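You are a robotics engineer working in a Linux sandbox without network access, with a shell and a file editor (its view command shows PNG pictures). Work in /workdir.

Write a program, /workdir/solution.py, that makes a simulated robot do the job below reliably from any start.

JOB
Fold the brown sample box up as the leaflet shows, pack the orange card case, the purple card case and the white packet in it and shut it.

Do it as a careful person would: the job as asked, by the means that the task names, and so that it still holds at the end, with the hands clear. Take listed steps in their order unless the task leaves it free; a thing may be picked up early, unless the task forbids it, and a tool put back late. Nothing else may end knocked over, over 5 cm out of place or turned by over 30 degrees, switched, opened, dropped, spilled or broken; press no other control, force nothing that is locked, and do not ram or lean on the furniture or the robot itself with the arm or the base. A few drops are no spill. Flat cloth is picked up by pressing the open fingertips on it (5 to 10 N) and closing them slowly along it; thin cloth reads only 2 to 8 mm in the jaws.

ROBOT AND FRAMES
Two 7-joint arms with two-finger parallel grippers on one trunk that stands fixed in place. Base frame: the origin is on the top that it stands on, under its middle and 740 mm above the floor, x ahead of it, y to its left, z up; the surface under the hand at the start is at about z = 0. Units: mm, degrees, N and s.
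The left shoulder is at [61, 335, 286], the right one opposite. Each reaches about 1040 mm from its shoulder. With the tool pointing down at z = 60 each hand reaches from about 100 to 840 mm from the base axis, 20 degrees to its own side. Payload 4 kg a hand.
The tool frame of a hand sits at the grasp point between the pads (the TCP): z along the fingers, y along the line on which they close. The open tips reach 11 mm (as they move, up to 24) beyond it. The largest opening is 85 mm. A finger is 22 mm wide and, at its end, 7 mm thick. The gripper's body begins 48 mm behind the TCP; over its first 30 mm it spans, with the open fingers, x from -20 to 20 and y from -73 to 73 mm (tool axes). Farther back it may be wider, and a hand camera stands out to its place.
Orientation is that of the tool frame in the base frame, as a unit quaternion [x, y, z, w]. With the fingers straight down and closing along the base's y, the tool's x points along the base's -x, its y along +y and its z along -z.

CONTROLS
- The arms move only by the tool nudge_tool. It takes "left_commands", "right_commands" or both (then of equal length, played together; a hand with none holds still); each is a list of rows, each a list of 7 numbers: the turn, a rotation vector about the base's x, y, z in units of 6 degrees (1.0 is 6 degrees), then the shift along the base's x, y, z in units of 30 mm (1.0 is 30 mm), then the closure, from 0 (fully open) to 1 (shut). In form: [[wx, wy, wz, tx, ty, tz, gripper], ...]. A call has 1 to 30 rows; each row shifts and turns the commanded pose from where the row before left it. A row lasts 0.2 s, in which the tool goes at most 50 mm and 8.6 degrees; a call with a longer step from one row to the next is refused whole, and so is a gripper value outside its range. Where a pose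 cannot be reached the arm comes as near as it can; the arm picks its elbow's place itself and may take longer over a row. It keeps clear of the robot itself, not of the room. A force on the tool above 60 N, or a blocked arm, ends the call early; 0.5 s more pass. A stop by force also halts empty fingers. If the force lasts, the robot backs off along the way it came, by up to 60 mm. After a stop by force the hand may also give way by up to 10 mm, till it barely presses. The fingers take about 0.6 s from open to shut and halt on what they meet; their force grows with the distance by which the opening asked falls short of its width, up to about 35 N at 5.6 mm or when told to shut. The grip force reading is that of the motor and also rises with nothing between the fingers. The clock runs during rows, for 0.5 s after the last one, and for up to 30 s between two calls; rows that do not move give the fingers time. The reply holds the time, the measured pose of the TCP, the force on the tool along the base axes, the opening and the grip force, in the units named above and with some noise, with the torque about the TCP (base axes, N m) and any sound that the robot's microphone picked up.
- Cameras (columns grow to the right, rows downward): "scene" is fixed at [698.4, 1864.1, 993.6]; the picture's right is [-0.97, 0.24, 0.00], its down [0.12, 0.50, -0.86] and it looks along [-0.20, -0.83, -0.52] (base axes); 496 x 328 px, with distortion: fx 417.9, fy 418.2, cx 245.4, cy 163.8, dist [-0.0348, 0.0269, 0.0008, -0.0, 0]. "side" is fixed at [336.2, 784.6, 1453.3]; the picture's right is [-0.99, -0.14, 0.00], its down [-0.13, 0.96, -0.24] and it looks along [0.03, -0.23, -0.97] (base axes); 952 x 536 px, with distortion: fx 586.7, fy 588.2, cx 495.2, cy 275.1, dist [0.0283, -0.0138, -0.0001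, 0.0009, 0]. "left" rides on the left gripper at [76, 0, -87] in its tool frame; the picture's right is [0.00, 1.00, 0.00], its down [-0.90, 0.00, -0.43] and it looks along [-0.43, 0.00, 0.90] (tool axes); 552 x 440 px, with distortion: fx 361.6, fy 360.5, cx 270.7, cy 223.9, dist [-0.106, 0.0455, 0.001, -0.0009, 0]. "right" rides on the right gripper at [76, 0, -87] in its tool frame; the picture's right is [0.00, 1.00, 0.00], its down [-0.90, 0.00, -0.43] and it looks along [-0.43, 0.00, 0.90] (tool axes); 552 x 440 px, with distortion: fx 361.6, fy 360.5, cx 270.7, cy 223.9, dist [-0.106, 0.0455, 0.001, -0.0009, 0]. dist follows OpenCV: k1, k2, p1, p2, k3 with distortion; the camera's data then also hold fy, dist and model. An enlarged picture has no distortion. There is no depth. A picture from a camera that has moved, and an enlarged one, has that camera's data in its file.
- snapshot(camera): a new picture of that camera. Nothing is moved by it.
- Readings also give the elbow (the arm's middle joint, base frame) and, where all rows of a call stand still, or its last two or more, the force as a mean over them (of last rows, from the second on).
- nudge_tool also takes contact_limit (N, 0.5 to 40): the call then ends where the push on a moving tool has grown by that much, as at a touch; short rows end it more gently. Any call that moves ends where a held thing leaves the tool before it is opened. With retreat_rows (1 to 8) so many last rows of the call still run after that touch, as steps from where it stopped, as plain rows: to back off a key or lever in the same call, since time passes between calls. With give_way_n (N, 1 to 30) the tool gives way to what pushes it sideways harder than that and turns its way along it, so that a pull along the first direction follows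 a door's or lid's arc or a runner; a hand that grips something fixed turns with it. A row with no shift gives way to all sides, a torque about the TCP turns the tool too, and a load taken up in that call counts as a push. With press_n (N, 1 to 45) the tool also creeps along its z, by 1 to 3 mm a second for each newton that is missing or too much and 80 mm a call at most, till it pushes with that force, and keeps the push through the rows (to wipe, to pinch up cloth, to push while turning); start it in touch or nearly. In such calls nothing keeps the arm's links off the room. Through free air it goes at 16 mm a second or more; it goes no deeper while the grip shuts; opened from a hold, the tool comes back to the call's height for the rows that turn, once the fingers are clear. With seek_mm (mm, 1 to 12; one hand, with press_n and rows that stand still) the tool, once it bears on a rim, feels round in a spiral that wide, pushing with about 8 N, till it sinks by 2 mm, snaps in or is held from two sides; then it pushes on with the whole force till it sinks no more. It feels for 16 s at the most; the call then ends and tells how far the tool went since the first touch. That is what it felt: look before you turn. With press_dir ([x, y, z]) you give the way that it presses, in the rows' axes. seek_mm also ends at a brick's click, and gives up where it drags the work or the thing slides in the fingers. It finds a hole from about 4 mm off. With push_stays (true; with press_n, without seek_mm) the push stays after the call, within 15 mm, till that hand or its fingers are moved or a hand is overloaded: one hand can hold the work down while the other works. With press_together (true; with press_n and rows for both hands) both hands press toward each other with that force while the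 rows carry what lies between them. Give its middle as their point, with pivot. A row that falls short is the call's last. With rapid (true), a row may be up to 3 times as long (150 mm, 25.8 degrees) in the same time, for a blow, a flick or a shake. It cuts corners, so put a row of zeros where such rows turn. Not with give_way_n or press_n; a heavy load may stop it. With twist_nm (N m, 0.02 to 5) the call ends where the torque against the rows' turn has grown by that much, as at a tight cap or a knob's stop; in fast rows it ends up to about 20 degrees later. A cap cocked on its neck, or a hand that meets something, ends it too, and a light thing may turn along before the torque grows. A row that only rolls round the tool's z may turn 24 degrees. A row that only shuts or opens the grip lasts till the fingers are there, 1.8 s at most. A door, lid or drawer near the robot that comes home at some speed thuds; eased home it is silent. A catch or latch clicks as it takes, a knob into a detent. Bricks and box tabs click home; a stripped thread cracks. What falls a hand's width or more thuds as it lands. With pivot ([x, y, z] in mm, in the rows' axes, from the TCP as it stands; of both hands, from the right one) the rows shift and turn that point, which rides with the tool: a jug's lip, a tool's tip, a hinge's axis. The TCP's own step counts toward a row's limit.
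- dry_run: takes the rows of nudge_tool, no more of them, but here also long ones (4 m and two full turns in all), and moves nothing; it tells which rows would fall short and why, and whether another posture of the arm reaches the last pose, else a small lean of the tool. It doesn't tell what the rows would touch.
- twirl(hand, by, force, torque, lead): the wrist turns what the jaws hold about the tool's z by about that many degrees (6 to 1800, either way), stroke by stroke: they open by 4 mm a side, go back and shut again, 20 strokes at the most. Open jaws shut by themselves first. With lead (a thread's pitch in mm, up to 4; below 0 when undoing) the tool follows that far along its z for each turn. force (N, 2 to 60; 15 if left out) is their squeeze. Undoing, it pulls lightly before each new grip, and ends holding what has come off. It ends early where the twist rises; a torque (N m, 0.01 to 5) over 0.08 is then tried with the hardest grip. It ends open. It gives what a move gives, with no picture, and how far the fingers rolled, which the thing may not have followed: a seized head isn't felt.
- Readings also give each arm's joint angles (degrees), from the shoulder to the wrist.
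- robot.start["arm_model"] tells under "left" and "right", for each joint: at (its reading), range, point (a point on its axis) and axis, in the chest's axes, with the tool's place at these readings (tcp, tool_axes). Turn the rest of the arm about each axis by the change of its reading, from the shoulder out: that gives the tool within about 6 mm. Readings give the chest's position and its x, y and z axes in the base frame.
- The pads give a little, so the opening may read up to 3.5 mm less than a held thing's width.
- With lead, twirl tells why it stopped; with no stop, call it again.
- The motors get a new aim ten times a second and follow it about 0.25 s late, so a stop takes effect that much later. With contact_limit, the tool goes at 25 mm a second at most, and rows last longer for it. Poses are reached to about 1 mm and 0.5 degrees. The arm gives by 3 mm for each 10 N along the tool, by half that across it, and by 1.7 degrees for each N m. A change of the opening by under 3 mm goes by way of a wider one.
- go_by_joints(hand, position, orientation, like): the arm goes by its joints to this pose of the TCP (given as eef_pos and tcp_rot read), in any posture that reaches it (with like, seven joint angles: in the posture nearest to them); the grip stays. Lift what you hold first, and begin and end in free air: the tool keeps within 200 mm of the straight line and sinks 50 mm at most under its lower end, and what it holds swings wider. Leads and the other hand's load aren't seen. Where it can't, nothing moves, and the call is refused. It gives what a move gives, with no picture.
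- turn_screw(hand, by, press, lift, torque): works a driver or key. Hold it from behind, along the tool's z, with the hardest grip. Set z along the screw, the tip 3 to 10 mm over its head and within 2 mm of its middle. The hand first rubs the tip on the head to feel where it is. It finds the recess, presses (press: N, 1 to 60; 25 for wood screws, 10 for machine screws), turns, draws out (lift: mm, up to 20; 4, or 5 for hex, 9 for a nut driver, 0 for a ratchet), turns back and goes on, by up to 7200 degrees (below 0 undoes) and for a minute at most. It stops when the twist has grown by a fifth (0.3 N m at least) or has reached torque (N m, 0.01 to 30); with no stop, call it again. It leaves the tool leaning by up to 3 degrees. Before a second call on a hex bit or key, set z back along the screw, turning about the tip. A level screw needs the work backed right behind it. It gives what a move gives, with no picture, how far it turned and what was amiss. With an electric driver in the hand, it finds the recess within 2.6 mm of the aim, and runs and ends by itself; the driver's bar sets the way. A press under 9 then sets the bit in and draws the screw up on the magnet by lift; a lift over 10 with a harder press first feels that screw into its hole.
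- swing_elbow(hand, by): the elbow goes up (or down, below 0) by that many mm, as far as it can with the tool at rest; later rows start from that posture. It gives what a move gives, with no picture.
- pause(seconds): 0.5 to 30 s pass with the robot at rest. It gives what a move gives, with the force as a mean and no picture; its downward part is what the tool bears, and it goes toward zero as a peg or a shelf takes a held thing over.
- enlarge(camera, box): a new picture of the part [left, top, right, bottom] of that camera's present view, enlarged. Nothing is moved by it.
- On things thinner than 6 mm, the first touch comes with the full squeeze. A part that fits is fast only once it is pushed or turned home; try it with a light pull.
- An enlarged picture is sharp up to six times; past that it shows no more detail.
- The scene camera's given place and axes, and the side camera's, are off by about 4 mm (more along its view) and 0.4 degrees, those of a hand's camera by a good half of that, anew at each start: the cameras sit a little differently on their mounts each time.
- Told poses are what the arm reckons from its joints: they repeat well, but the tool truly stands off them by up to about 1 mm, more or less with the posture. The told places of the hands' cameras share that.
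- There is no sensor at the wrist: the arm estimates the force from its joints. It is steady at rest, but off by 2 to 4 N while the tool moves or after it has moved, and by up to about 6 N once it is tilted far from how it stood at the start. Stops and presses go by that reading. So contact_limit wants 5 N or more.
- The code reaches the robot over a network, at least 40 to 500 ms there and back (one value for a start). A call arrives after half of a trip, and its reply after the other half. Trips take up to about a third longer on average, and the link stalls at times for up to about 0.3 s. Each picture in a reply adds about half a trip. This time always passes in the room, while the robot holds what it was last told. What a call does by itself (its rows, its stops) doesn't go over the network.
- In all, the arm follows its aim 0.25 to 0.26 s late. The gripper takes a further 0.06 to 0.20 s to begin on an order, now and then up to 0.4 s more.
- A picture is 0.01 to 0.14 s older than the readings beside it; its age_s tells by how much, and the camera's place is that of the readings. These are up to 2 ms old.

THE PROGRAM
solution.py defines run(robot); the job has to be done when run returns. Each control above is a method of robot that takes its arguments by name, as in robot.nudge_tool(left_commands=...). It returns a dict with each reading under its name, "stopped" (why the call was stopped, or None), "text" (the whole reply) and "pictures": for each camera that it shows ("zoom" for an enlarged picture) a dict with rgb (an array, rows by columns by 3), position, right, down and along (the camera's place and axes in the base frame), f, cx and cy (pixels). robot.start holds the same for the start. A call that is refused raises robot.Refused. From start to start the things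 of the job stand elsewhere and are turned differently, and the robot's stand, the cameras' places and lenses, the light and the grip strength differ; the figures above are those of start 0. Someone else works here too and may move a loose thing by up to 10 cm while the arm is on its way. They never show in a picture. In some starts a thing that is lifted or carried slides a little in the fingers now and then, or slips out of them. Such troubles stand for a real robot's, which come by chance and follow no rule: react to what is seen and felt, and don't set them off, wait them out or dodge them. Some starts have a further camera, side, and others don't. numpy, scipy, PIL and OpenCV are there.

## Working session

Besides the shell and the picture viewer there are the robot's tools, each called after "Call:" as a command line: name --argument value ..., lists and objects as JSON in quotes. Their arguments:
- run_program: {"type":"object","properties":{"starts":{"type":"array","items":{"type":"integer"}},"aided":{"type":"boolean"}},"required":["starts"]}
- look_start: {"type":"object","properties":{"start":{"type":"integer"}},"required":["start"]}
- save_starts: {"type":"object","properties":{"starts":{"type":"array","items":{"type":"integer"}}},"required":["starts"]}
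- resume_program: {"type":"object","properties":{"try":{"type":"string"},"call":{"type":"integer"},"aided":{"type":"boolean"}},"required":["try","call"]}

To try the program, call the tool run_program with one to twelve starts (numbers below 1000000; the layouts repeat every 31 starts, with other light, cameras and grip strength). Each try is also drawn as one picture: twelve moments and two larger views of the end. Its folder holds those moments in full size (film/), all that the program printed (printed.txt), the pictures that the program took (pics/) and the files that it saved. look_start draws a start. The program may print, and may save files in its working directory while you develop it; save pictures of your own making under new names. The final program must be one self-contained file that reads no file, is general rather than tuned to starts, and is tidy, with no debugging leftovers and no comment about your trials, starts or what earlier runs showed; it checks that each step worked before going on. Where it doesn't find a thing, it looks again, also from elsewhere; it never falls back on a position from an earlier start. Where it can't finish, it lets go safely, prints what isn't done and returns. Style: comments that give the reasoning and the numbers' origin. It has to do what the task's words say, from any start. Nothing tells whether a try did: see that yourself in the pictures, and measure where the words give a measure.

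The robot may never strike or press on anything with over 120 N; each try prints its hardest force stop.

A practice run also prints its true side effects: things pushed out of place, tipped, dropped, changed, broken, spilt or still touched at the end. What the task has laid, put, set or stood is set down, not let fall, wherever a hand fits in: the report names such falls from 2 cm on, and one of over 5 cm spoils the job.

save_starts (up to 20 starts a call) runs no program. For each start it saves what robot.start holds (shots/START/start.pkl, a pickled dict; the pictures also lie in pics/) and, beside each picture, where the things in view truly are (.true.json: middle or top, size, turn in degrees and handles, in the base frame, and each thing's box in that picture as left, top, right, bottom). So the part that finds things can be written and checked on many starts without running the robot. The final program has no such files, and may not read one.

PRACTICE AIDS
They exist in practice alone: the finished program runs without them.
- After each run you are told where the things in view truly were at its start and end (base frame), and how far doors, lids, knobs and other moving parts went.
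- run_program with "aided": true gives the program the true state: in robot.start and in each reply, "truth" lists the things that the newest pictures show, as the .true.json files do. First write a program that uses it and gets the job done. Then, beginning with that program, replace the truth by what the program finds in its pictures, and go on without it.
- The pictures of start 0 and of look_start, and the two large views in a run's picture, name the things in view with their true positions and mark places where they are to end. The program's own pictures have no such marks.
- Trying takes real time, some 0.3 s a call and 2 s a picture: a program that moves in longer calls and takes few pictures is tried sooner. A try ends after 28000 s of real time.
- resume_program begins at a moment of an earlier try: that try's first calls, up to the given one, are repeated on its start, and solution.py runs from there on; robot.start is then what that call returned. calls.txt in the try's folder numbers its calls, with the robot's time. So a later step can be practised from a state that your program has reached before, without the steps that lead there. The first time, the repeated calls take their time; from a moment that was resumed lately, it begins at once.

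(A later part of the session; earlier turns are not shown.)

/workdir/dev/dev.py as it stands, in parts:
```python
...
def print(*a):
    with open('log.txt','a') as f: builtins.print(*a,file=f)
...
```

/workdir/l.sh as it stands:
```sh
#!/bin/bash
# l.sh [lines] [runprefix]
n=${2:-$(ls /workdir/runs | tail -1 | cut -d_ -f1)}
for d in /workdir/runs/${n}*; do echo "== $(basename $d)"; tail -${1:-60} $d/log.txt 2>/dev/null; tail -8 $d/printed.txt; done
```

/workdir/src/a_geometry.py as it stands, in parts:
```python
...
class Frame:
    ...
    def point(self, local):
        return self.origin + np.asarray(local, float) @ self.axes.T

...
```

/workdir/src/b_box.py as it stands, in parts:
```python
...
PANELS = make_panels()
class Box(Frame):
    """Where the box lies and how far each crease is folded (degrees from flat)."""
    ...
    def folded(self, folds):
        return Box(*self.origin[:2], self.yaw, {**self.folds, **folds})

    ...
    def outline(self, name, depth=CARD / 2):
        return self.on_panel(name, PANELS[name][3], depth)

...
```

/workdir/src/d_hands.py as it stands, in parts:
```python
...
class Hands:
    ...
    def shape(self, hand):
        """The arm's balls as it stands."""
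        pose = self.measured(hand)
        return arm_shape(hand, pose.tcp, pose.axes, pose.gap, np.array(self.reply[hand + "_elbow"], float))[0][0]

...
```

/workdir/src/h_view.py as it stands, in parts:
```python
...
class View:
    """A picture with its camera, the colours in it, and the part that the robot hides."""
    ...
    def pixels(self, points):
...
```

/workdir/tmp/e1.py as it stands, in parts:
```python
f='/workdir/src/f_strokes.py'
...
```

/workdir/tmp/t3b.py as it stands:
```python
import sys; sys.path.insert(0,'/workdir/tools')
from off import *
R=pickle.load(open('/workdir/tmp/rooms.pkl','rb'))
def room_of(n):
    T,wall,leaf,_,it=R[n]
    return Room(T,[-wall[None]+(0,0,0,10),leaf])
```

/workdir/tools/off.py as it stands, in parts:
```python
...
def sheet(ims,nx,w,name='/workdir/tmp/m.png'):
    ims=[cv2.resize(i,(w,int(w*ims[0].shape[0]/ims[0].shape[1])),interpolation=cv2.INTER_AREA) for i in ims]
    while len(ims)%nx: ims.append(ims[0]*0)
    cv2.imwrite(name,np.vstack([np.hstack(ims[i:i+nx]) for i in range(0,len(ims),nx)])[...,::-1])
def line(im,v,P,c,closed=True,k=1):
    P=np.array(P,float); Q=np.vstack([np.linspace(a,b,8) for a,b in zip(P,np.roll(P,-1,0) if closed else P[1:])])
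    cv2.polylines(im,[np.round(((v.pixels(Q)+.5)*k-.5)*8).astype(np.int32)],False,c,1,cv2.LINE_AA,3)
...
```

Call:
resume_program --try "078_start0" --call 514 --aided true

```text
start 0: the program ran to its end; ended at 680 s after 45 calls; force stops 0; side effects: none; picture: runs/081_start0/film.png
truly, at the start (base frame, mm): brown sample box middle [246.0, 448.0, 2.0], turned -115.0 degrees; orange card case middle [462.0, 703.0, 9.0], turned 139.0 degrees; brown sample box inside top [247.0, 447.0, 3.0], turned -115.0 degrees; purple card case middle [647.0, 402.0, 9.0], turned -30.0 degrees; white packet middle [598.0, 247.0, 10.0], turned -86.0 degrees; leaflet middle [349.0, -71.0, 133.0], turned -148.0 degrees; brown sample box left lid wing middle [471.0, 492.0, 2.0], turned to 0.0 degrees (shut 90.0, open 0.0); brown sample box lid middle [412.0, 371.0, 2.0], turned to -0.0 degrees (shut 90.0, open 0.0); brown sample box left back ear middle [391.0, 540.0, 2.0], turned to 0.0 degrees (shut 90.0, open 0.0); brown sample box back wall middle [331.0, 409.0, 2.0], turned to -0.0 degrees (shut 90.0, open 0.0); brown sample box lid flap middle [489.0, 336.0, 2.0], turned to 0.0 degrees (shut 90.0, open 0.0); brown sample box left side middle [306.0, 579.0, 2.0], turned to 0.0 degrees (shut 90.0, open 0.0); brown sample box right lid wing middle [358.0, 248.0, 2.0], turned to 0.0 degrees (shut 90.0, open 0.0); brown sample box right back ear middle [270.0, 278.0, 2.0], turned to 0.0 degrees (shut 90.0, open 0.0); brown sample box left front ear middle [218.0, 619.0, 2.0], turned to -0.0 degrees (shut 90.0, open 0.0); brown sample box front wall middle [160.0, 488.0, 2.0], turned to -0.0 degrees (shut 90.0, open 0.0)
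truly, at the end (base frame, mm): brown sample box middle [339.0, 344.0, 2.0], turned 143.0 degrees; orange card case middle [389.0, 304.0, 12.0], turned -37.0 degrees; brown sample box inside top [338.0, 342.0, 3.0], turned 143.0 degrees; white packet middle [335.0, 338.0, 13.0], turned 143.0 degrees; brown sample box wall top middle [380.0, 398.0, 47.0], turned to 88.3 degrees (shut 90.0, open 0.0); brown sample box lid flap middle [375.0, 392.0, 28.0], turned to 85.1 degrees (shut 90.0, open 0.0); brown sample box front wall middle [382.0, 401.0, 24.0], turned to 89.4 degrees (shut 90.0, open 0.0); brown sample box lid middle [334.0, 338.0, 46.0], turned to 92.9 degrees (shut 90.0, open 0.0); brown sample box back wall middle [295.0, 285.0, 24.0], turned to 87.1 degrees (shut 90.0, open 0.0); brown sample box left back ear middle [374.0, 231.0, 24.0], turned to 89.3 degrees (shut 90.0, open 0.0); brown sample box left lid wing middle [430.0, 269.0, 29.0], turned to 87.6 degrees (shut 90.0, open 0.0); brown sample box right lid wing middle [242.0, 411.0, 29.0], turned to 87.6 degrees (shut 90.0, open 0.0); brown sample box left side middle [436.0, 270.0, 24.0], turned to 89.6 degrees (shut 90.0, open 0.0); brown sample box right side middle [241.0, 417.0, 24.0], turned to 89.6 degrees (shut 90.0, open 0.0); leaflet middle [349.0, -71.0, 133.0], turned -148.0 degrees
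truly, parts that move: brown sample box left lid wing turns from 90 (shut) to 0 (open) degrees: 0 at the start, 0 to 87.8 on the way, 87.6 at the end; brown sample box lid turns from 90 (shut) to 0 (open) degrees: -0 at the start, -0.5 to 92.9 on the way, 92.9 at the end; brown sample box left back ear turns from 90 (shut) to 0 (open) degrees: 0 at the start, 0 to 90.1 on the way, 89.3 at the end; brown sample box back wall turns from 90 (shut) to 0 (open) degrees: -0 at the start, -0 to 90.6 on the way, 87.1 at the end; brown sample box lid flap turns from 90 (shut) to 0 (open) degrees: 0 at the start, 0 to 98.2 on the way, 85.1 at the end; brown sample box left side turns from 90 (shut) to 0 (open) degrees: 0 at the start, 0 to 90.1 on the way, 89.6 at the end; brown sample box right lid wing turns from 90 (shut) to 0 (open) degrees: 0 at the start, 0 to 87.6 on the way, 87.6 at the end; brown sample box right back ear turns from 90 (shut) to 0 (open) degrees: 0 at the start, 0 to 90.1 on the way, 89.4 at the end
```

```bash
cd /workdir; ./l.sh 70 | cut -c1-200 | sed -E 's/ box \[[^]]*\] y[-0-9.]+//; s/ lead [0-9]+ //; s/FW=[0-9]+ WT=[0-9]+ //; s/ p\[[^]]*\]//'
```

```text
== 081_start0
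resume ('078_start0', 514)
right [([0, 297, 100], -45, 39), ([0, -72, 48], -143, 10), ([0, 24, 82], -45, 2), ([0, -95, 123], -143, 8), ([0, 22, 79], -45, 13), ([0, -78, 86], -143, 7), ([0, 76, 52], -45, 3), ([0, -67, 72], -136,
LEG 0 right
[516] ready t=628 BW=8 FL=54 LS=90 LBE=83 LW=88 RS=90 RBE=84 RW=87 | l [1.0, -72.6, 46.0] f[-1, -5, 15] | r [0.7, 285.7, 100.6] f[0, 0, 0]
[517] 6 d[0.0, 0.0] 0.0 FL=58 | r [-0.1, 291.2, 9.5] f[0, 3, 1]
[518] 9 aim [0.0, 269.0, 9.6] d[0.0, 0.0] 0.0 BW=7 FL=93 | r [-0.3, 270.0, 10.1] f[-1, 5, 1]
[519] 12 aim [-0.0, 254.5, 49.5] d[0.0, 0.0] 0.0 BW=18 LID=3 FL=87 | r [0.1, 254.1, 51.6] f[1, 1, 0]
[520] 15 aim [-0.0, 224.0, 95.5] d[0.0, 0.0] 0.0 BW=32 LID=9 FL=72 LBE=84 | r [-0.1, 224.1, 98.7] f[-2, 6, 4]
[521] 18 aim [-0.0, 185.7, 131.8] d[0.0, 0.0] 0.0 BW=47 LID=12 FL=54 LBE=86 RBE=86 | r [0.0, 185.0, 134.3] f[-1, 4, 0]
[522] 21 aim [0.0, 138.6, 155.3] d[0.0, 0.0] 0.0 BW=64 LBE=88 RBE=88 | r [-0.3, 137.8, 157.0] f[-1, 4, 2]
[523] 24 aim [-0.0, 88.4, 162.9] d[0.2, 0.1] 0.1 BW=81 LID=11 LBE=89 RBE=89 | r [-0.3, 88.3, 164.0] f[1, 2, -1]
[524] 27 aim [0.0, 50.6, 158.9] d[0.2, 0.1] 0.1 BW=91 LID=16 LBE=90 RBE=90 | r [-0.4, 50.5, 159.6] f[0, 2, 2]
[525] 30 aim [-0.0, 27.8, 149.6] d[0.2, 0.1] 0.1 LID=28 | r [-1.0, 27.7, 149.7] f[0, 3, 2]
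[526] 33 aim [-0.0, 10.8, 131.8] d[0.3, 0.2] 0.0 LID=40 | r [-0.5, 11.1, 131.2] f[0, 4, 1]
[527] 36 aim [0.0, 11.2, 102.2] d[0.5, 0.4] 0.0 LID=53 RW=87 | r [-0.9, 11.8, 100.5] f[0, 1, 2]
[528] 39 aim [-0.0, 25.8, 85.0] d[0.5, 0.4] 0.0 LID=56 | r [-0.7, 26.1, 84.0] f[-2, 1, 2]
LEG 1 left
[530] end t=647 BW=90 LID=57 FL=54 LS=90 LBE=90 LW=88 RS=90 RBE=90 RW=87 | l [-0.2, -95.3, 122.8] f[-3, 0, -1] | r [-0.6, 25.9, 83.6] f[-2, 0, 1]
LEG 2 right
[532] end t=648 BW=90 LID=63 FL=54 LS=90 LBE=90 LW=88 RS=90 RBE=90 RW=87 | l [-0.2, -95.3, 122.7] f[-3, 0, 0] | r [-0.7, 22.5, 76.9] f[-2, 1, 2]
LEG 3 left
[534] end t=651 BW=90 LID=63 FL=58 LS=90 LBE=90 LW=88 RS=90 RBE=90 RW=87 | l [0.1, -79.2, 88.2] f[-1, 0, 0] | r [-0.6, 22.6, 76.9] f[-2, 1, 2]
LEG 4 right
[536] end t=654 BW=90 LID=63 FL=60 LS=90 LBE=90 LW=88 RS=90 RBE=90 RW=87 | l [0.3, -79.1, 87.7] f[-2, 1, 0] | r [-0.7, 77.7, 50.1] f[-1, 2, 4]
LEG 5 left
[537] ready t=654 BW=90 LID=63 FL=60 LS=90 LBE=90 LW=88 RS=90 RBE=90 RW=87 | l [0.3, -79.1, 87.7] f[-2, 1, 0] | r [-0.7, 77.7, 50.1] f[-1, 2, 4]
[538] 3 aim [0.0, -75.2, 77.5] d[0.8, 0.6] 0.0 BW=90 LID=65 FL=78 | l [0.0, -72.8, 77.3] f[0, -1, 2]
[539] 6 aim [-0.0, -70.0, 73.4] d[0.8, 0.6] 0.0 BW=88 LID=68 FL=93 | l [-0.1, -68.5, 73.4] f[-1, -5, 2]
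[540] 9 aim [0.0, -67.4, 72.0] d[0.8, 0.6] 0.0 LID=68 FL=98 | l [-0.0, -66.8, 71.9] f[0, -4, 2]
LEG 6 right
[542] end t=659 BW=88 LID=68 FL=98 LS=90 LBE=89 LW=88 RS=90 RBE=89 RW=87 | l [0.1, -66.7, 72.1] f[0, -4, 2] | r [-0.4, 79.1, 48.9] f[-1, 5, 21]
LEG 7 left
[543] ready t=659 BW=88 LID=68 FL=98 LS=90 LBE=89 LW=88 RS=90 RBE=89 RW=87 | l [0.1, -66.7, 72.1] f[0, -4, 2] | r [-0.4, 79.1, 48.9] f[-1, 5, 21]
[544] 3 aim [-0.0, -68.5, 66.0] d[0.8, 0.6] 0.0 BW=88 LID=71 | l [0.0, -67.3, 66.0] f[0, -5, 1]
[545] 6 aim [0.0, -69.7, 58.5] d[0.8, 0.6] 0.0 LID=74 | l [0.1, -68.4, 58.9] f[0, -6, -1]
[546] 9 aim [0.0, -70.8, 50.6] d[0.8, 0.6] 0.0 LID=78 FL=97 | l [-0.1, -69.6, 50.8] f[-1, -5, -1]
[547] 12 aim [0.0, -75.7, 47.3] d[0.8, 0.6] 0.0 LID=80 FL=93 | l [0.8, -73.2, 47.4] f[-1, -1, 0]
[548] 15 aim [0.0, -82.2, 47.3] d[0.8, 0.6] 0.0  | l [0.0, -82.2, 47.8] f[0, 0, -1]
[549] 18 aim [-0.0, -84.4, 77.3] d[0.6, 0.5] -0.1  | l [0.2, -84.5, 78.5] f[-1, -2, 0]
[550] 21 aim [-0.0, -59.5, 96.5] d[0.4, 0.1] 0.1  | l [0.0, -59.5, 97.0] f[-2, -3, 0]
[551] 24 aim [-0.0, -47.0, 83.7] d[0.2, -0.3] -0.1  | l [0.3, -46.7, 84.6] f[-2, -2, 0]
[552] 27 aim [-0.0, -47.0, 73.5] d[0.4, -0.5] -0.1 BW=86 LID=83 FL=92 | l [-0.0, -47.9, 74.5] f[-2, -3, 1]
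[553] 30 aim [-0.0, -47.0, 66.7] d[0.5, -0.6] 0.1 LID=86 FL=91 | l [0.2, -47.7, 68.0] f[-2, -3, 2]
LEG 8 right
[555] end t=673 BW=86 LID=86 FL=91 LS=90 LBE=89 LW=88 RS=90 RBE=89 RW=88 | l [0.4, -47.7, 67.8] f[-2, -3, 2] | r [-0.0, 146.6, 102.4] f[0, 1, 1]
LEG 9 left
[557] end t=680 BW=87 LID=93 FL=85 LS=90 LBE=89 LW=88 RS=90 RBE=89 RW=88 | l [-0.5, -67.9, 99.3] f[-3, -3, 0] | r [-0.2, 146.6, 102.4] f[-2, 1, -1]
[559] later t=680 BW=87 LID=93 FL=85 LS=90 LBE=89 LW=88 RS=90 RW=88 | l [-0.5, -67.9, 99.3] f[-3, -3, 0] | r [-0.2, 146.6, 102.4] f[-2, 1, -1]
```

```bash
cd /workdir
(cd tools; timeout 900 python3 sim.py -s 1 > ../tmp/sim1.txt 2>&1 &) ; cat src/h_view.py src/i_room.py; for s in 0 1 3 7; do ls runs/078_start$s/looks | wc -l; done; du -sh runs/078_start0/looks
```

```text
# ---------------------------------------------------------------- pictures

class View:
    """A picture with its camera, the colours in it, and the part that the robot hides."""

    def __init__(self, picture, robot_balls):
        self.rgb = np.asarray(picture["rgb"])[..., :3]
        self.position = np.array(picture["position"], float)
        self.axes = np.array([picture["right"], picture["down"], picture["along"]], float)
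        self.focus = np.array([picture["f"], picture.get("fy") or picture["f"]], float)
        self.centre = np.array([picture["cx"], picture["cy"]], float)
        self.lens = np.array(picture.get("dist") if picture.get("dist") is not None else np.zeros(5), float)
        self.size = np.array(self.rgb.shape[1::-1])

        # Logarithms turn light and colour cast into offsets, and the blue table gives those.
        # Relative to it, warmth is 0.45 on white, 1.0 on the card and above 1.2 on orange;
        # green is below -0.3 on purple and near 0 on everything else but orange.
        self.smooth = cv2.GaussianBlur(self.rgb.astype(np.float32), (0, 0), 0.7)
        red, green, blue = np.moveaxis(np.log(self.smooth + 3), -1, 0)
        colours = np.stack([red - blue, green - (red + blue) / 2, (red + green + blue) / 3])
        table = (colours[0] < -0.2) & (np.abs(colours[1] - 0.02) < 0.08) & (colours[2] > 3.4)
        reference = np.median(colours[:, table], axis=1) if table.mean() > 0.01 else np.array([-0.4, 0.02, 4.4])
        self.warmth, self.green, self.light = colours - reference[:, None, None]

        self.hidden = np.zeros(self.warmth.shape, np.uint8)
        for ball in robot_balls:
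            self.hide(ball)
        self.hidden = self.hidden > 0
        self.blue = (np.abs(self.warmth) < 0.2) & (np.abs(self.green) < 0.09) & (self.light > -1.0)
        self.brown = (self.warmth > 0.8) & (self.warmth < 1.55) & (np.abs(self.green - 0.06) < 0.09) & (self.light > -1.3)
        self.white = (np.abs(self.warmth - 0.47) < 0.17) & (np.abs(self.green) < 0.08) & (self.light > 0.35)

    def hide(self, ball):
        toward = ball[:3] - self.position
        distance = np.linalg.norm(toward)
        if distance > ball[3] + 15 and toward @ self.axes[2] > 0:
            side = unit(np.cross(toward, self.axes[1]))
            ring = np.outer(cos(np.arange(0, 360, 20)), side) + np.outer(sin(np.arange(0, 360, 20)), np.cross(unit(toward), side))
            self.paint(self.hidden, ball[:3] + ring * ball[3] * distance / math.sqrt(distance ** 2 - ball[3] ** 2))

    def paint(self, canvas, outline, value=1):
        cv2.fillPoly(canvas, [np.round(self.pixels(outline) * 8).astype(np.int32)], value, shift=3)

    def pixels(self, points):
        seen = (np.asarray(points, float) - self.position) @ self.axes.T
        x, y = np.moveaxis(np.clip(seen[..., :2] / np.maximum(seen[..., 2:], 1.0), -20, 20), -1, 0)
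        k1, k2, p1, p2, k3 = self.lens
        square = np.minimum(x * x + y * y, 1.5)     # the lens model holds inside the picture only
        scale = 1 + square * (k1 + square * (k2 + square * k3))
        bent = np.stack([x * scale + 2 * p1 * x * y + p2 * (square + 2 * x * x),
                         y * scale + 2 * p2 * x * y + p1 * (square + 2 * y * y)], axis=-1)
        return bent * self.focus + self.centre

    def on_level(self, pixels, height):
        """Where the rays through these pixels meet a level plane."""
        matrix = np.array([[self.focus[0], 0, self.centre[0]], [0, self.focus[1], self.centre[1]], [0, 0, 1]])
        flat = cv2.undistortPoints(np.asarray(pixels, float).reshape(-1, 1, 2), matrix, self.lens).reshape(-1, 2)
        rays = np.column_stack([flat, np.ones(len(flat))]) @ self.axes
        return self.position + rays * ((height - self.position[2]) / np.minimum(rays[:, 2:], -1e-3))

    def sample(self, image, pixels, outside=0.0):
        """An image's values at these pixels."""
        flat = np.asarray(pixels, np.float32).reshape(-1, 2)
        padded = np.resize(flat, (len(flat) // 1000 + 1, 1000, 2))      # remap wants a modest 2-d array
        values = cv2.remap(np.asarray(image, np.float32), padded, None, cv2.INTER_LINEAR,
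                           borderMode=cv2.BORDER_CONSTANT, borderValue=outside)
        return values.ravel()[:len(flat)].reshape(np.shape(pixels)[:-1])

    def evidence(self, mask, points):
        """1 where the mask covers a point's picture, -1 where not, 0 where it is not seen."""
        return self.sample((2.0 * mask - 1) * ~self.hidden, self.pixels(points))


# ---------------------------------------------------------------- finding the room

LEAFLET_HALF_WIDTH, LEAFLET_DEPTH, LEAFLET_RUN, LEAFLET_HEIGHT = 210.0, 193.0, 135.0, 265.0


def best_run(values):
    """The stretch of a sequence with the largest sum."""
    sums = np.concatenate([[0], np.cumsum(values)])
    end = np.argmax(sums - np.minimum.accumulate(sums))
    return np.argmin(sums[:end + 1]), end


def find_table(views):
    """The rectangle that holds the most blue and the least floor and wall. Returns its edges as
    rows of outward normal and offset, the two long ones first, or None."""
    cell = 8.0
    ticks = np.arange(-1500, 1500, cell)
    blue, beyond = 0, 0
    for view in views:
        # Card, paper and the robot may hide the table; they speak neither for nor against it.
        things = cv2.dilate((view.brown | view.white | view.hidden).astype(np.uint8), np.ones((5, 5), np.uint8)) > 0
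        pixels = view.pixels(grid(ticks, ticks))
        blue = np.maximum(blue, view.sample(view.blue & ~view.hidden, pixels))
        beyond = np.maximum(beyond, view.sample(~view.blue & ~things, pixels))
    if blue.sum() * cell ** 2 < 1e5:
        return None
    evidence = np.where(blue > 0.5, 1.0, -0.02 - beyond).astype(np.float32)

    def fit(yaw):
        middle = -ticks[0] / cell
        turned = cv2.warpAffine(evidence, cv2.getRotationMatrix2D((middle, middle), yaw, 1), evidence.shape, borderValue=-0.02)
        rows = best_run(np.maximum(turned, 0).sum(1) - 10)
        for _ in range(3):
            columns = best_run(turned[slice(*rows)].sum(0))
            rows = best_run(turned[:, slice(*columns)].sum(1))
        (left, right), (low, high) = (ticks[0] + (np.array(run) - 0.5) * cell for run in (columns, rows))
        edges = np.column_stack([level(yaw + np.array([0, 180, 90, 270])), [right, -left, high, -low]])
        return turned[slice(*rows), slice(*columns)].sum(), edges if right - left < high - low else edges[[2, 3, 0, 1]]

    return max(map(fit, np.arange(0, 90, 0.75)), key=lambda result: result[0])[1]


def find_leaflet(views, table):
    """The leaflet is a white, printed board that leans back. Its frame: origin at the middle of
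    its lower edge, y to the back. Returns the frame and how well it fits (0 to 1)."""
    def board(xs, ups):
        return np.array([(x * LEAFLET_HALF_WIDTH, up * LEAFLET_RUN, up * LEAFLET_HEIGHT) for x in xs for up in ups])

    inside = board(np.linspace(-0.94, 0.94, 9), np.linspace(0.04, 0.96, 6))
    around = np.vstack([board((-1.08, 1.08), np.linspace(0.1, 0.9, 6)), board(np.linspace(-0.9, 0.9, 9), (1.08,)),
                        [(x, -15, 0) for x in np.linspace(-190, 190, 9)]])
    papers = []
    for view in views:
        reach = max(3, round(75 * view.focus[0] / np.linalg.norm(view.position)))
        closed = cv2.morphologyEx(view.white.astype(np.uint8), cv2.MORPH_CLOSE, cv2.getStructuringElement(cv2.MORPH_ELLIPSE, (reach, reach)))
        printed = cv2.dilate((view.brown & (closed > 0)).astype(np.uint8), np.ones((2 * reach, 2 * reach), np.uint8))
        papers.append((2.0 * (closed & printed) - 1) * ~view.hidden)

    def fit(places):
        frames = turn(np.outer(places[:, 2], Z))
        points = (places * (1, 1, 0))[:, None] + np.vstack([inside, around]) @ frames.transpose(0, 2, 1)
        total = 0
        for view, paper in zip(views, papers):
            values = view.sample(paper, view.pixels(points))
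            squarely = dot(unit(view.position - points[:, 0]), frames @ unit((0, -LEAFLET_HEIGHT, LEAFLET_RUN)))
            in_front = np.clip(squarely / 0.4, 0, 1)
            total = total + in_front * (2 * values[:, :len(inside)].mean(1) - values[:, len(inside):].mean(1)) / 3
        return total / len(views)

    # It stands toward the back of the table and is read from the front, whichever edge that is.
    spots = grid(*[np.arange(-1300, 1300, 20)] * 2).reshape(-1, 3)
    depths = table[:, 3] - spots @ table[:, :3].T
    places = np.vstack([spots[(depths.min(1) > 0) & (depths[:, edge] < 400)] + (0, 0, bearing(table[edge]) - 90 + askew)
                        for edge in (0, 1) for askew in range(-48, 49, 8)])
    best = places[fit(places).argmax()]
    for step in (12, 6, 3):
        places = best + np.stack(np.meshgrid(*[np.arange(-2, 3)] * 3), axis=-1).reshape(-1, 3) * (step, step, step / 4)
        best = places[fit(places).argmax()]
    return Frame(*best), fit(best[None])[0]


def leaflet_solid(frame):
    slope = unit((0, -LEAFLET_HEIGHT, LEAFLET_RUN))
    faces = [(X, LEAFLET_HALF_WIDTH), (-X, LEAFLET_HALF_WIDTH), (Y, LEAFLET_DEPTH), (Z, LEAFLET_HEIGHT), (slope, 0), (-Y, 0)]
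    return np.array([[*(frame.axes @ normal), offset + frame.axes @ normal @ frame.origin] for normal, offset in faces])

84
82
66
82
125M	runs/078_start0/looks
```

```bash
cd /workdir; cat > tools/lk.py <<'E'
import sys,os; sys.path.insert(0,'/workdir/tools')
os.environ['OMP_NUM_THREADS']=os.environ['OPENBLAS_NUM_THREADS']='1'
from off import *
cv2.setNumThreads(1)
SH={'floor':'T','left side':'LS','right side':'RS','left front ear':'LFE','right front ear':'RFE','left back ear':'LBE','right back ear':'RBE','front wall':'FW','wall top':'WT','inner wall':'IW','back wall':'BW','lid':'LID','left lid wing':'LW','right lid wing':'RW','lid flap':'FL'}
def back(o):
    if isinstance(o,dict) and '__c' in o:
        x=object.__new__(globals()[o['__c']]); x.__dict__.update({k:back(v) for k,v in o.items() if k!='__c'}); return x
    if isinstance(o,dict): return {k:back(v) for k,v in o.items()}
    if isinstance(o,(list,tuple)): return type(o)(back(v) for v in o)
    return o
def mkbox(d):
    B=Box(*d['origin'][:2],d['yaw'],d['folds']); return B
def looks(run): return sorted(glob.glob(f'/workdir/runs/{run}/looks/*.pkl'))
def load(f):
    D=pickle.load(open(f,'rb'))
    for p in D['pics'].values(): p['rgb']=cv2.imdecode(p['rgb'],1)
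    D['true']=mkbox(D['box']); D['tilt']=D['box'].get('tilt',0)
    if D['tilt']>=3: D['true']=D['true'].folded({'floor':D['tilt']})
    P=D['prior']; D['pbox']=mkbox(P['box']); D['pitems']=back(P['items']); D['held']=back(P['held']); D['expected']=P['expected']
    D['items']=back(D['items']); D['hands']=back(D['hands']); D['room']=back(D['room']); D['n']=int(f[-8:-4])
    return D
def overlay(v,B,items=(),k=1,c=(255,0,0)):
    im=cv2.resize(v.rgb,None,fx=k,fy=k,interpolation=cv2.INTER_CUBIC) if k!=1 else v.rgb.copy()
    if B:
        for n in PANELS: line(im,v,B.outline(n,3),c,k=k)
    for it in items: line(im,v,it.point(np.array([(-.5,-.5,1),(.5,-.5,1),(.5,.5,1),(-.5,.5,1)])*it.size),(0,255,0),k=k)
    return im
E
cat > tmp/v1.py <<'E'
from lk import *
run=sys.argv[1]; ims=[]
for n in sys.argv[2:]:
    D=load(looks(run)[int(n)]); print(D['n'],{c:p['rgb'].shape for c,p in D['pics'].items()},D['expected'],D['held'] and D['held'][0])
    for c in ('left','right','scene','side'):
        v=View(D['pics'][c],D['balls']); im=v.rgb.copy(); 
        cs,_=cv2.findContours(v.hidden.astype(np.uint8),cv2.RETR_LIST,cv2.CHAIN_APPROX_NONE); cv2.drawContours(im,cs,-1,(0,255,255),1)
        o=np.zeros((440,552,3),np.uint8); s=min(552/im.shape[1],440/im.shape[0]); im=cv2.resize(im,None,fx=s,fy=s,interpolation=cv2.INTER_AREA); o[:im.shape[0],:im.shape[1]]=im[:440,:552]; ims.append(o)
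sheet(ims,4,480)
E
cd tmp; PYTHONPATH=../tools python3 v1.py 078_start3 1 2 22 40
```

```text
Traceback (most recent call last):
  File "/workdir/tmp/v1.py", line 1, in <module>
    from lk import *
  File "/workdir/tools/lk.py", line 3, in <module>
    from off import *
  File "/workdir/tools/off.py", line 3, in <module>
    exec(''.join(open(f).read() for f in sorted(glob.glob('/workdir/src/*.py'))))
    ~~~~^^^^^^^^^^^^^^^^^^^^^^^^^^^^^^^^^^^^^^^^^^^^^^^^^^^^^^^^^^^^^^^^^^^^^^^^^
  File "<string>", line 5, in <module>
ModuleNotFoundError: No module named 'cv2'
```

View /workdir/tmp/m.png

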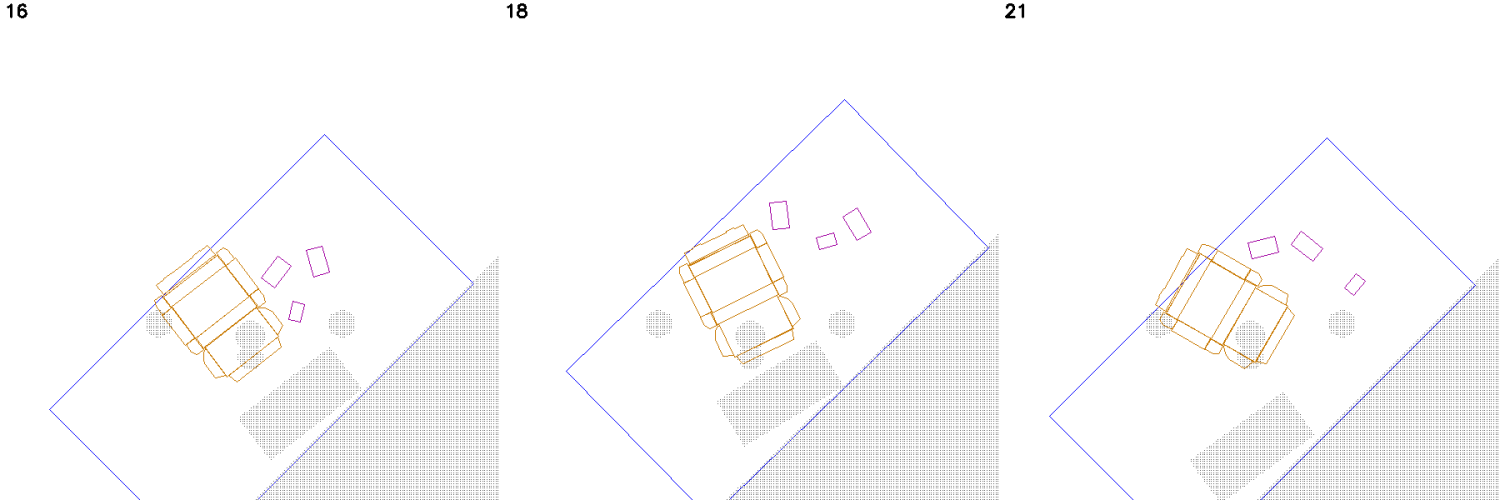

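```bash
cd /workdir/tmp; ln -sf ../tools/lk.py lk.py; python3 v1.py 078_start3 1 2 22 40
```

```text
15 {'scene': (324, 496, 3), 'side': (537, 952, 3), 'left': (440, 552, 3), 'right': (440, 552, 3)} {} right
22 {'scene': (324, 496, 3), 'side': (537, 952, 3), 'left': (440, 552, 3), 'right': (440, 552, 3)} {'right side': 85, 'right front ear': -33, 'right back ear': -33} right
182 {'scene': (324, 496, 3), 'side': (537, 952, 3), 'left': (440, 552, 3), 'right': (440, 552, 3)} {'front wall': 52, 'wall top': 20} left
316 {'scene': (324, 496, 3), 'side': (537, 952, 3), 'left': (440, 552, 3), 'right': (440, 552, 3)} {} None
```

View /workdir/tmp/m.png

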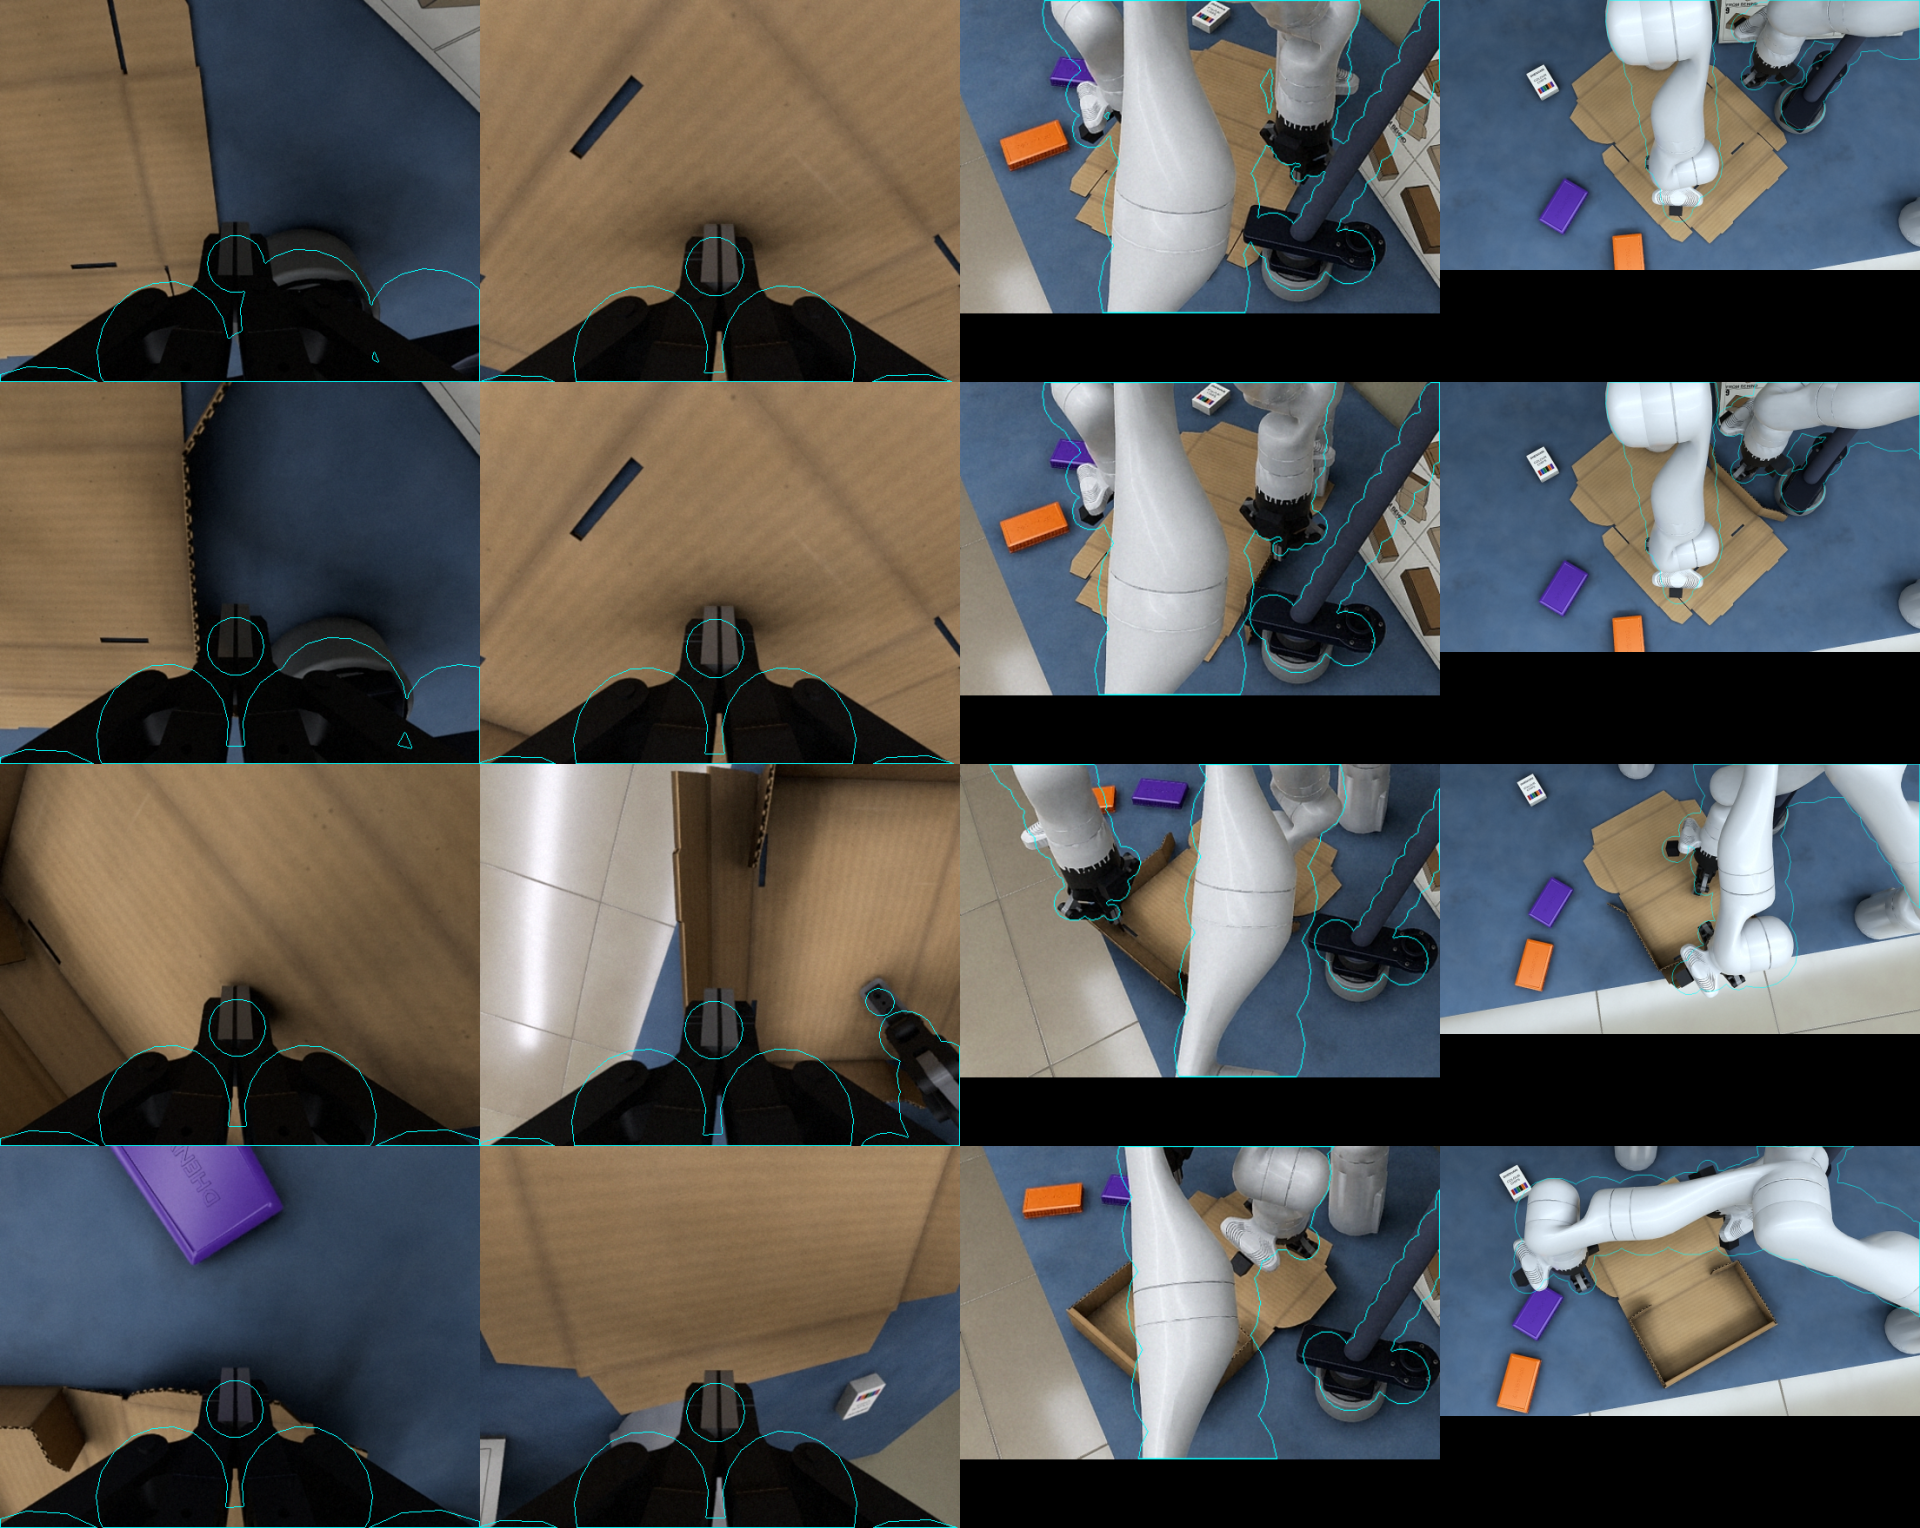

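```bash
cd /workdir/tmp; cat sim1.txt | grep -v " ok " | cut -c1-300; wc -l sim1.txt; cat > v2.py <<'E'
from lk import *
run=sys.argv[1]; ims=[]; want=sys.argv[2:]
for f in looks(run):
    D=pickle.load(open(f,'rb')); e=list(D['prior']['expected'])
    if not e or SH[e[0]] not in want: continue
    want.remove(SH[e[0]]); D=load(f); print(D['n'],D['expected'],D['tilt'],{SH[k]:round(v) for k,v in D['true'].folds.items() if abs(v)>1})
    for c in ('left','right','scene','side'):
        v=View(D['pics'][c],D['balls']); im=v.rgb.copy()
        B=D['true']
        for n in e[:1]:
            for p in v.pixels(B.outline(n)): cv2.circle(im,tuple(np.clip(p,-999,9999).round().astype(int).tolist()),2,(255,0,0),-1)
        o=np.zeros((440,552,3),np.uint8); s=min(552/im.shape[1],440/im.shape[0]); im=cv2.resize(im,None,fx=s,fy=s,interpolation=cv2.INTER_AREA); o[:im.shape[0],:im.shape[1]]=im[:440,:552]; ims.append(o)
sheet(ims,4,480)
E
python3 v2.py 078_start1 LFE LBE LW FL
```

```text
9 sim1.txt
232 {'left front ear': 80, 'left side': 77.3} 0 {'LS': 81, 'LFE': 82, 'LBE': -34, 'RS': 86, 'RFE': -34, 'RBE': -34}
331 {'left back ear': 80, 'left side': 89.5} 0 {'FW': 89, 'WT': 87, 'IW': 92, 'LS': 90, 'LFE': 90, 'LBE': 80, 'RS': 90, 'RFE': 90, 'RBE': -33}
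386 {'left lid wing': 89} 8 {'T': 8, 'FW': 89, 'WT': 84, 'IW': 95, 'BW': 8, 'LS': 90, 'LFE': 90, 'LBE': 80, 'LW': 88, 'RS': 89, 'RFE': 90, 'RBE': 83}
424 {'lid flap': 51} 8 {'T': 8, 'FW': 89, 'WT': 84, 'IW': 95, 'BW': 8, 'FL': 55, 'LS': 90, 'LFE': 90, 'LBE': 80, 'LW': 88, 'RS': 89, 'RFE': 90, 'RBE': 83, 'RW': 88}
```

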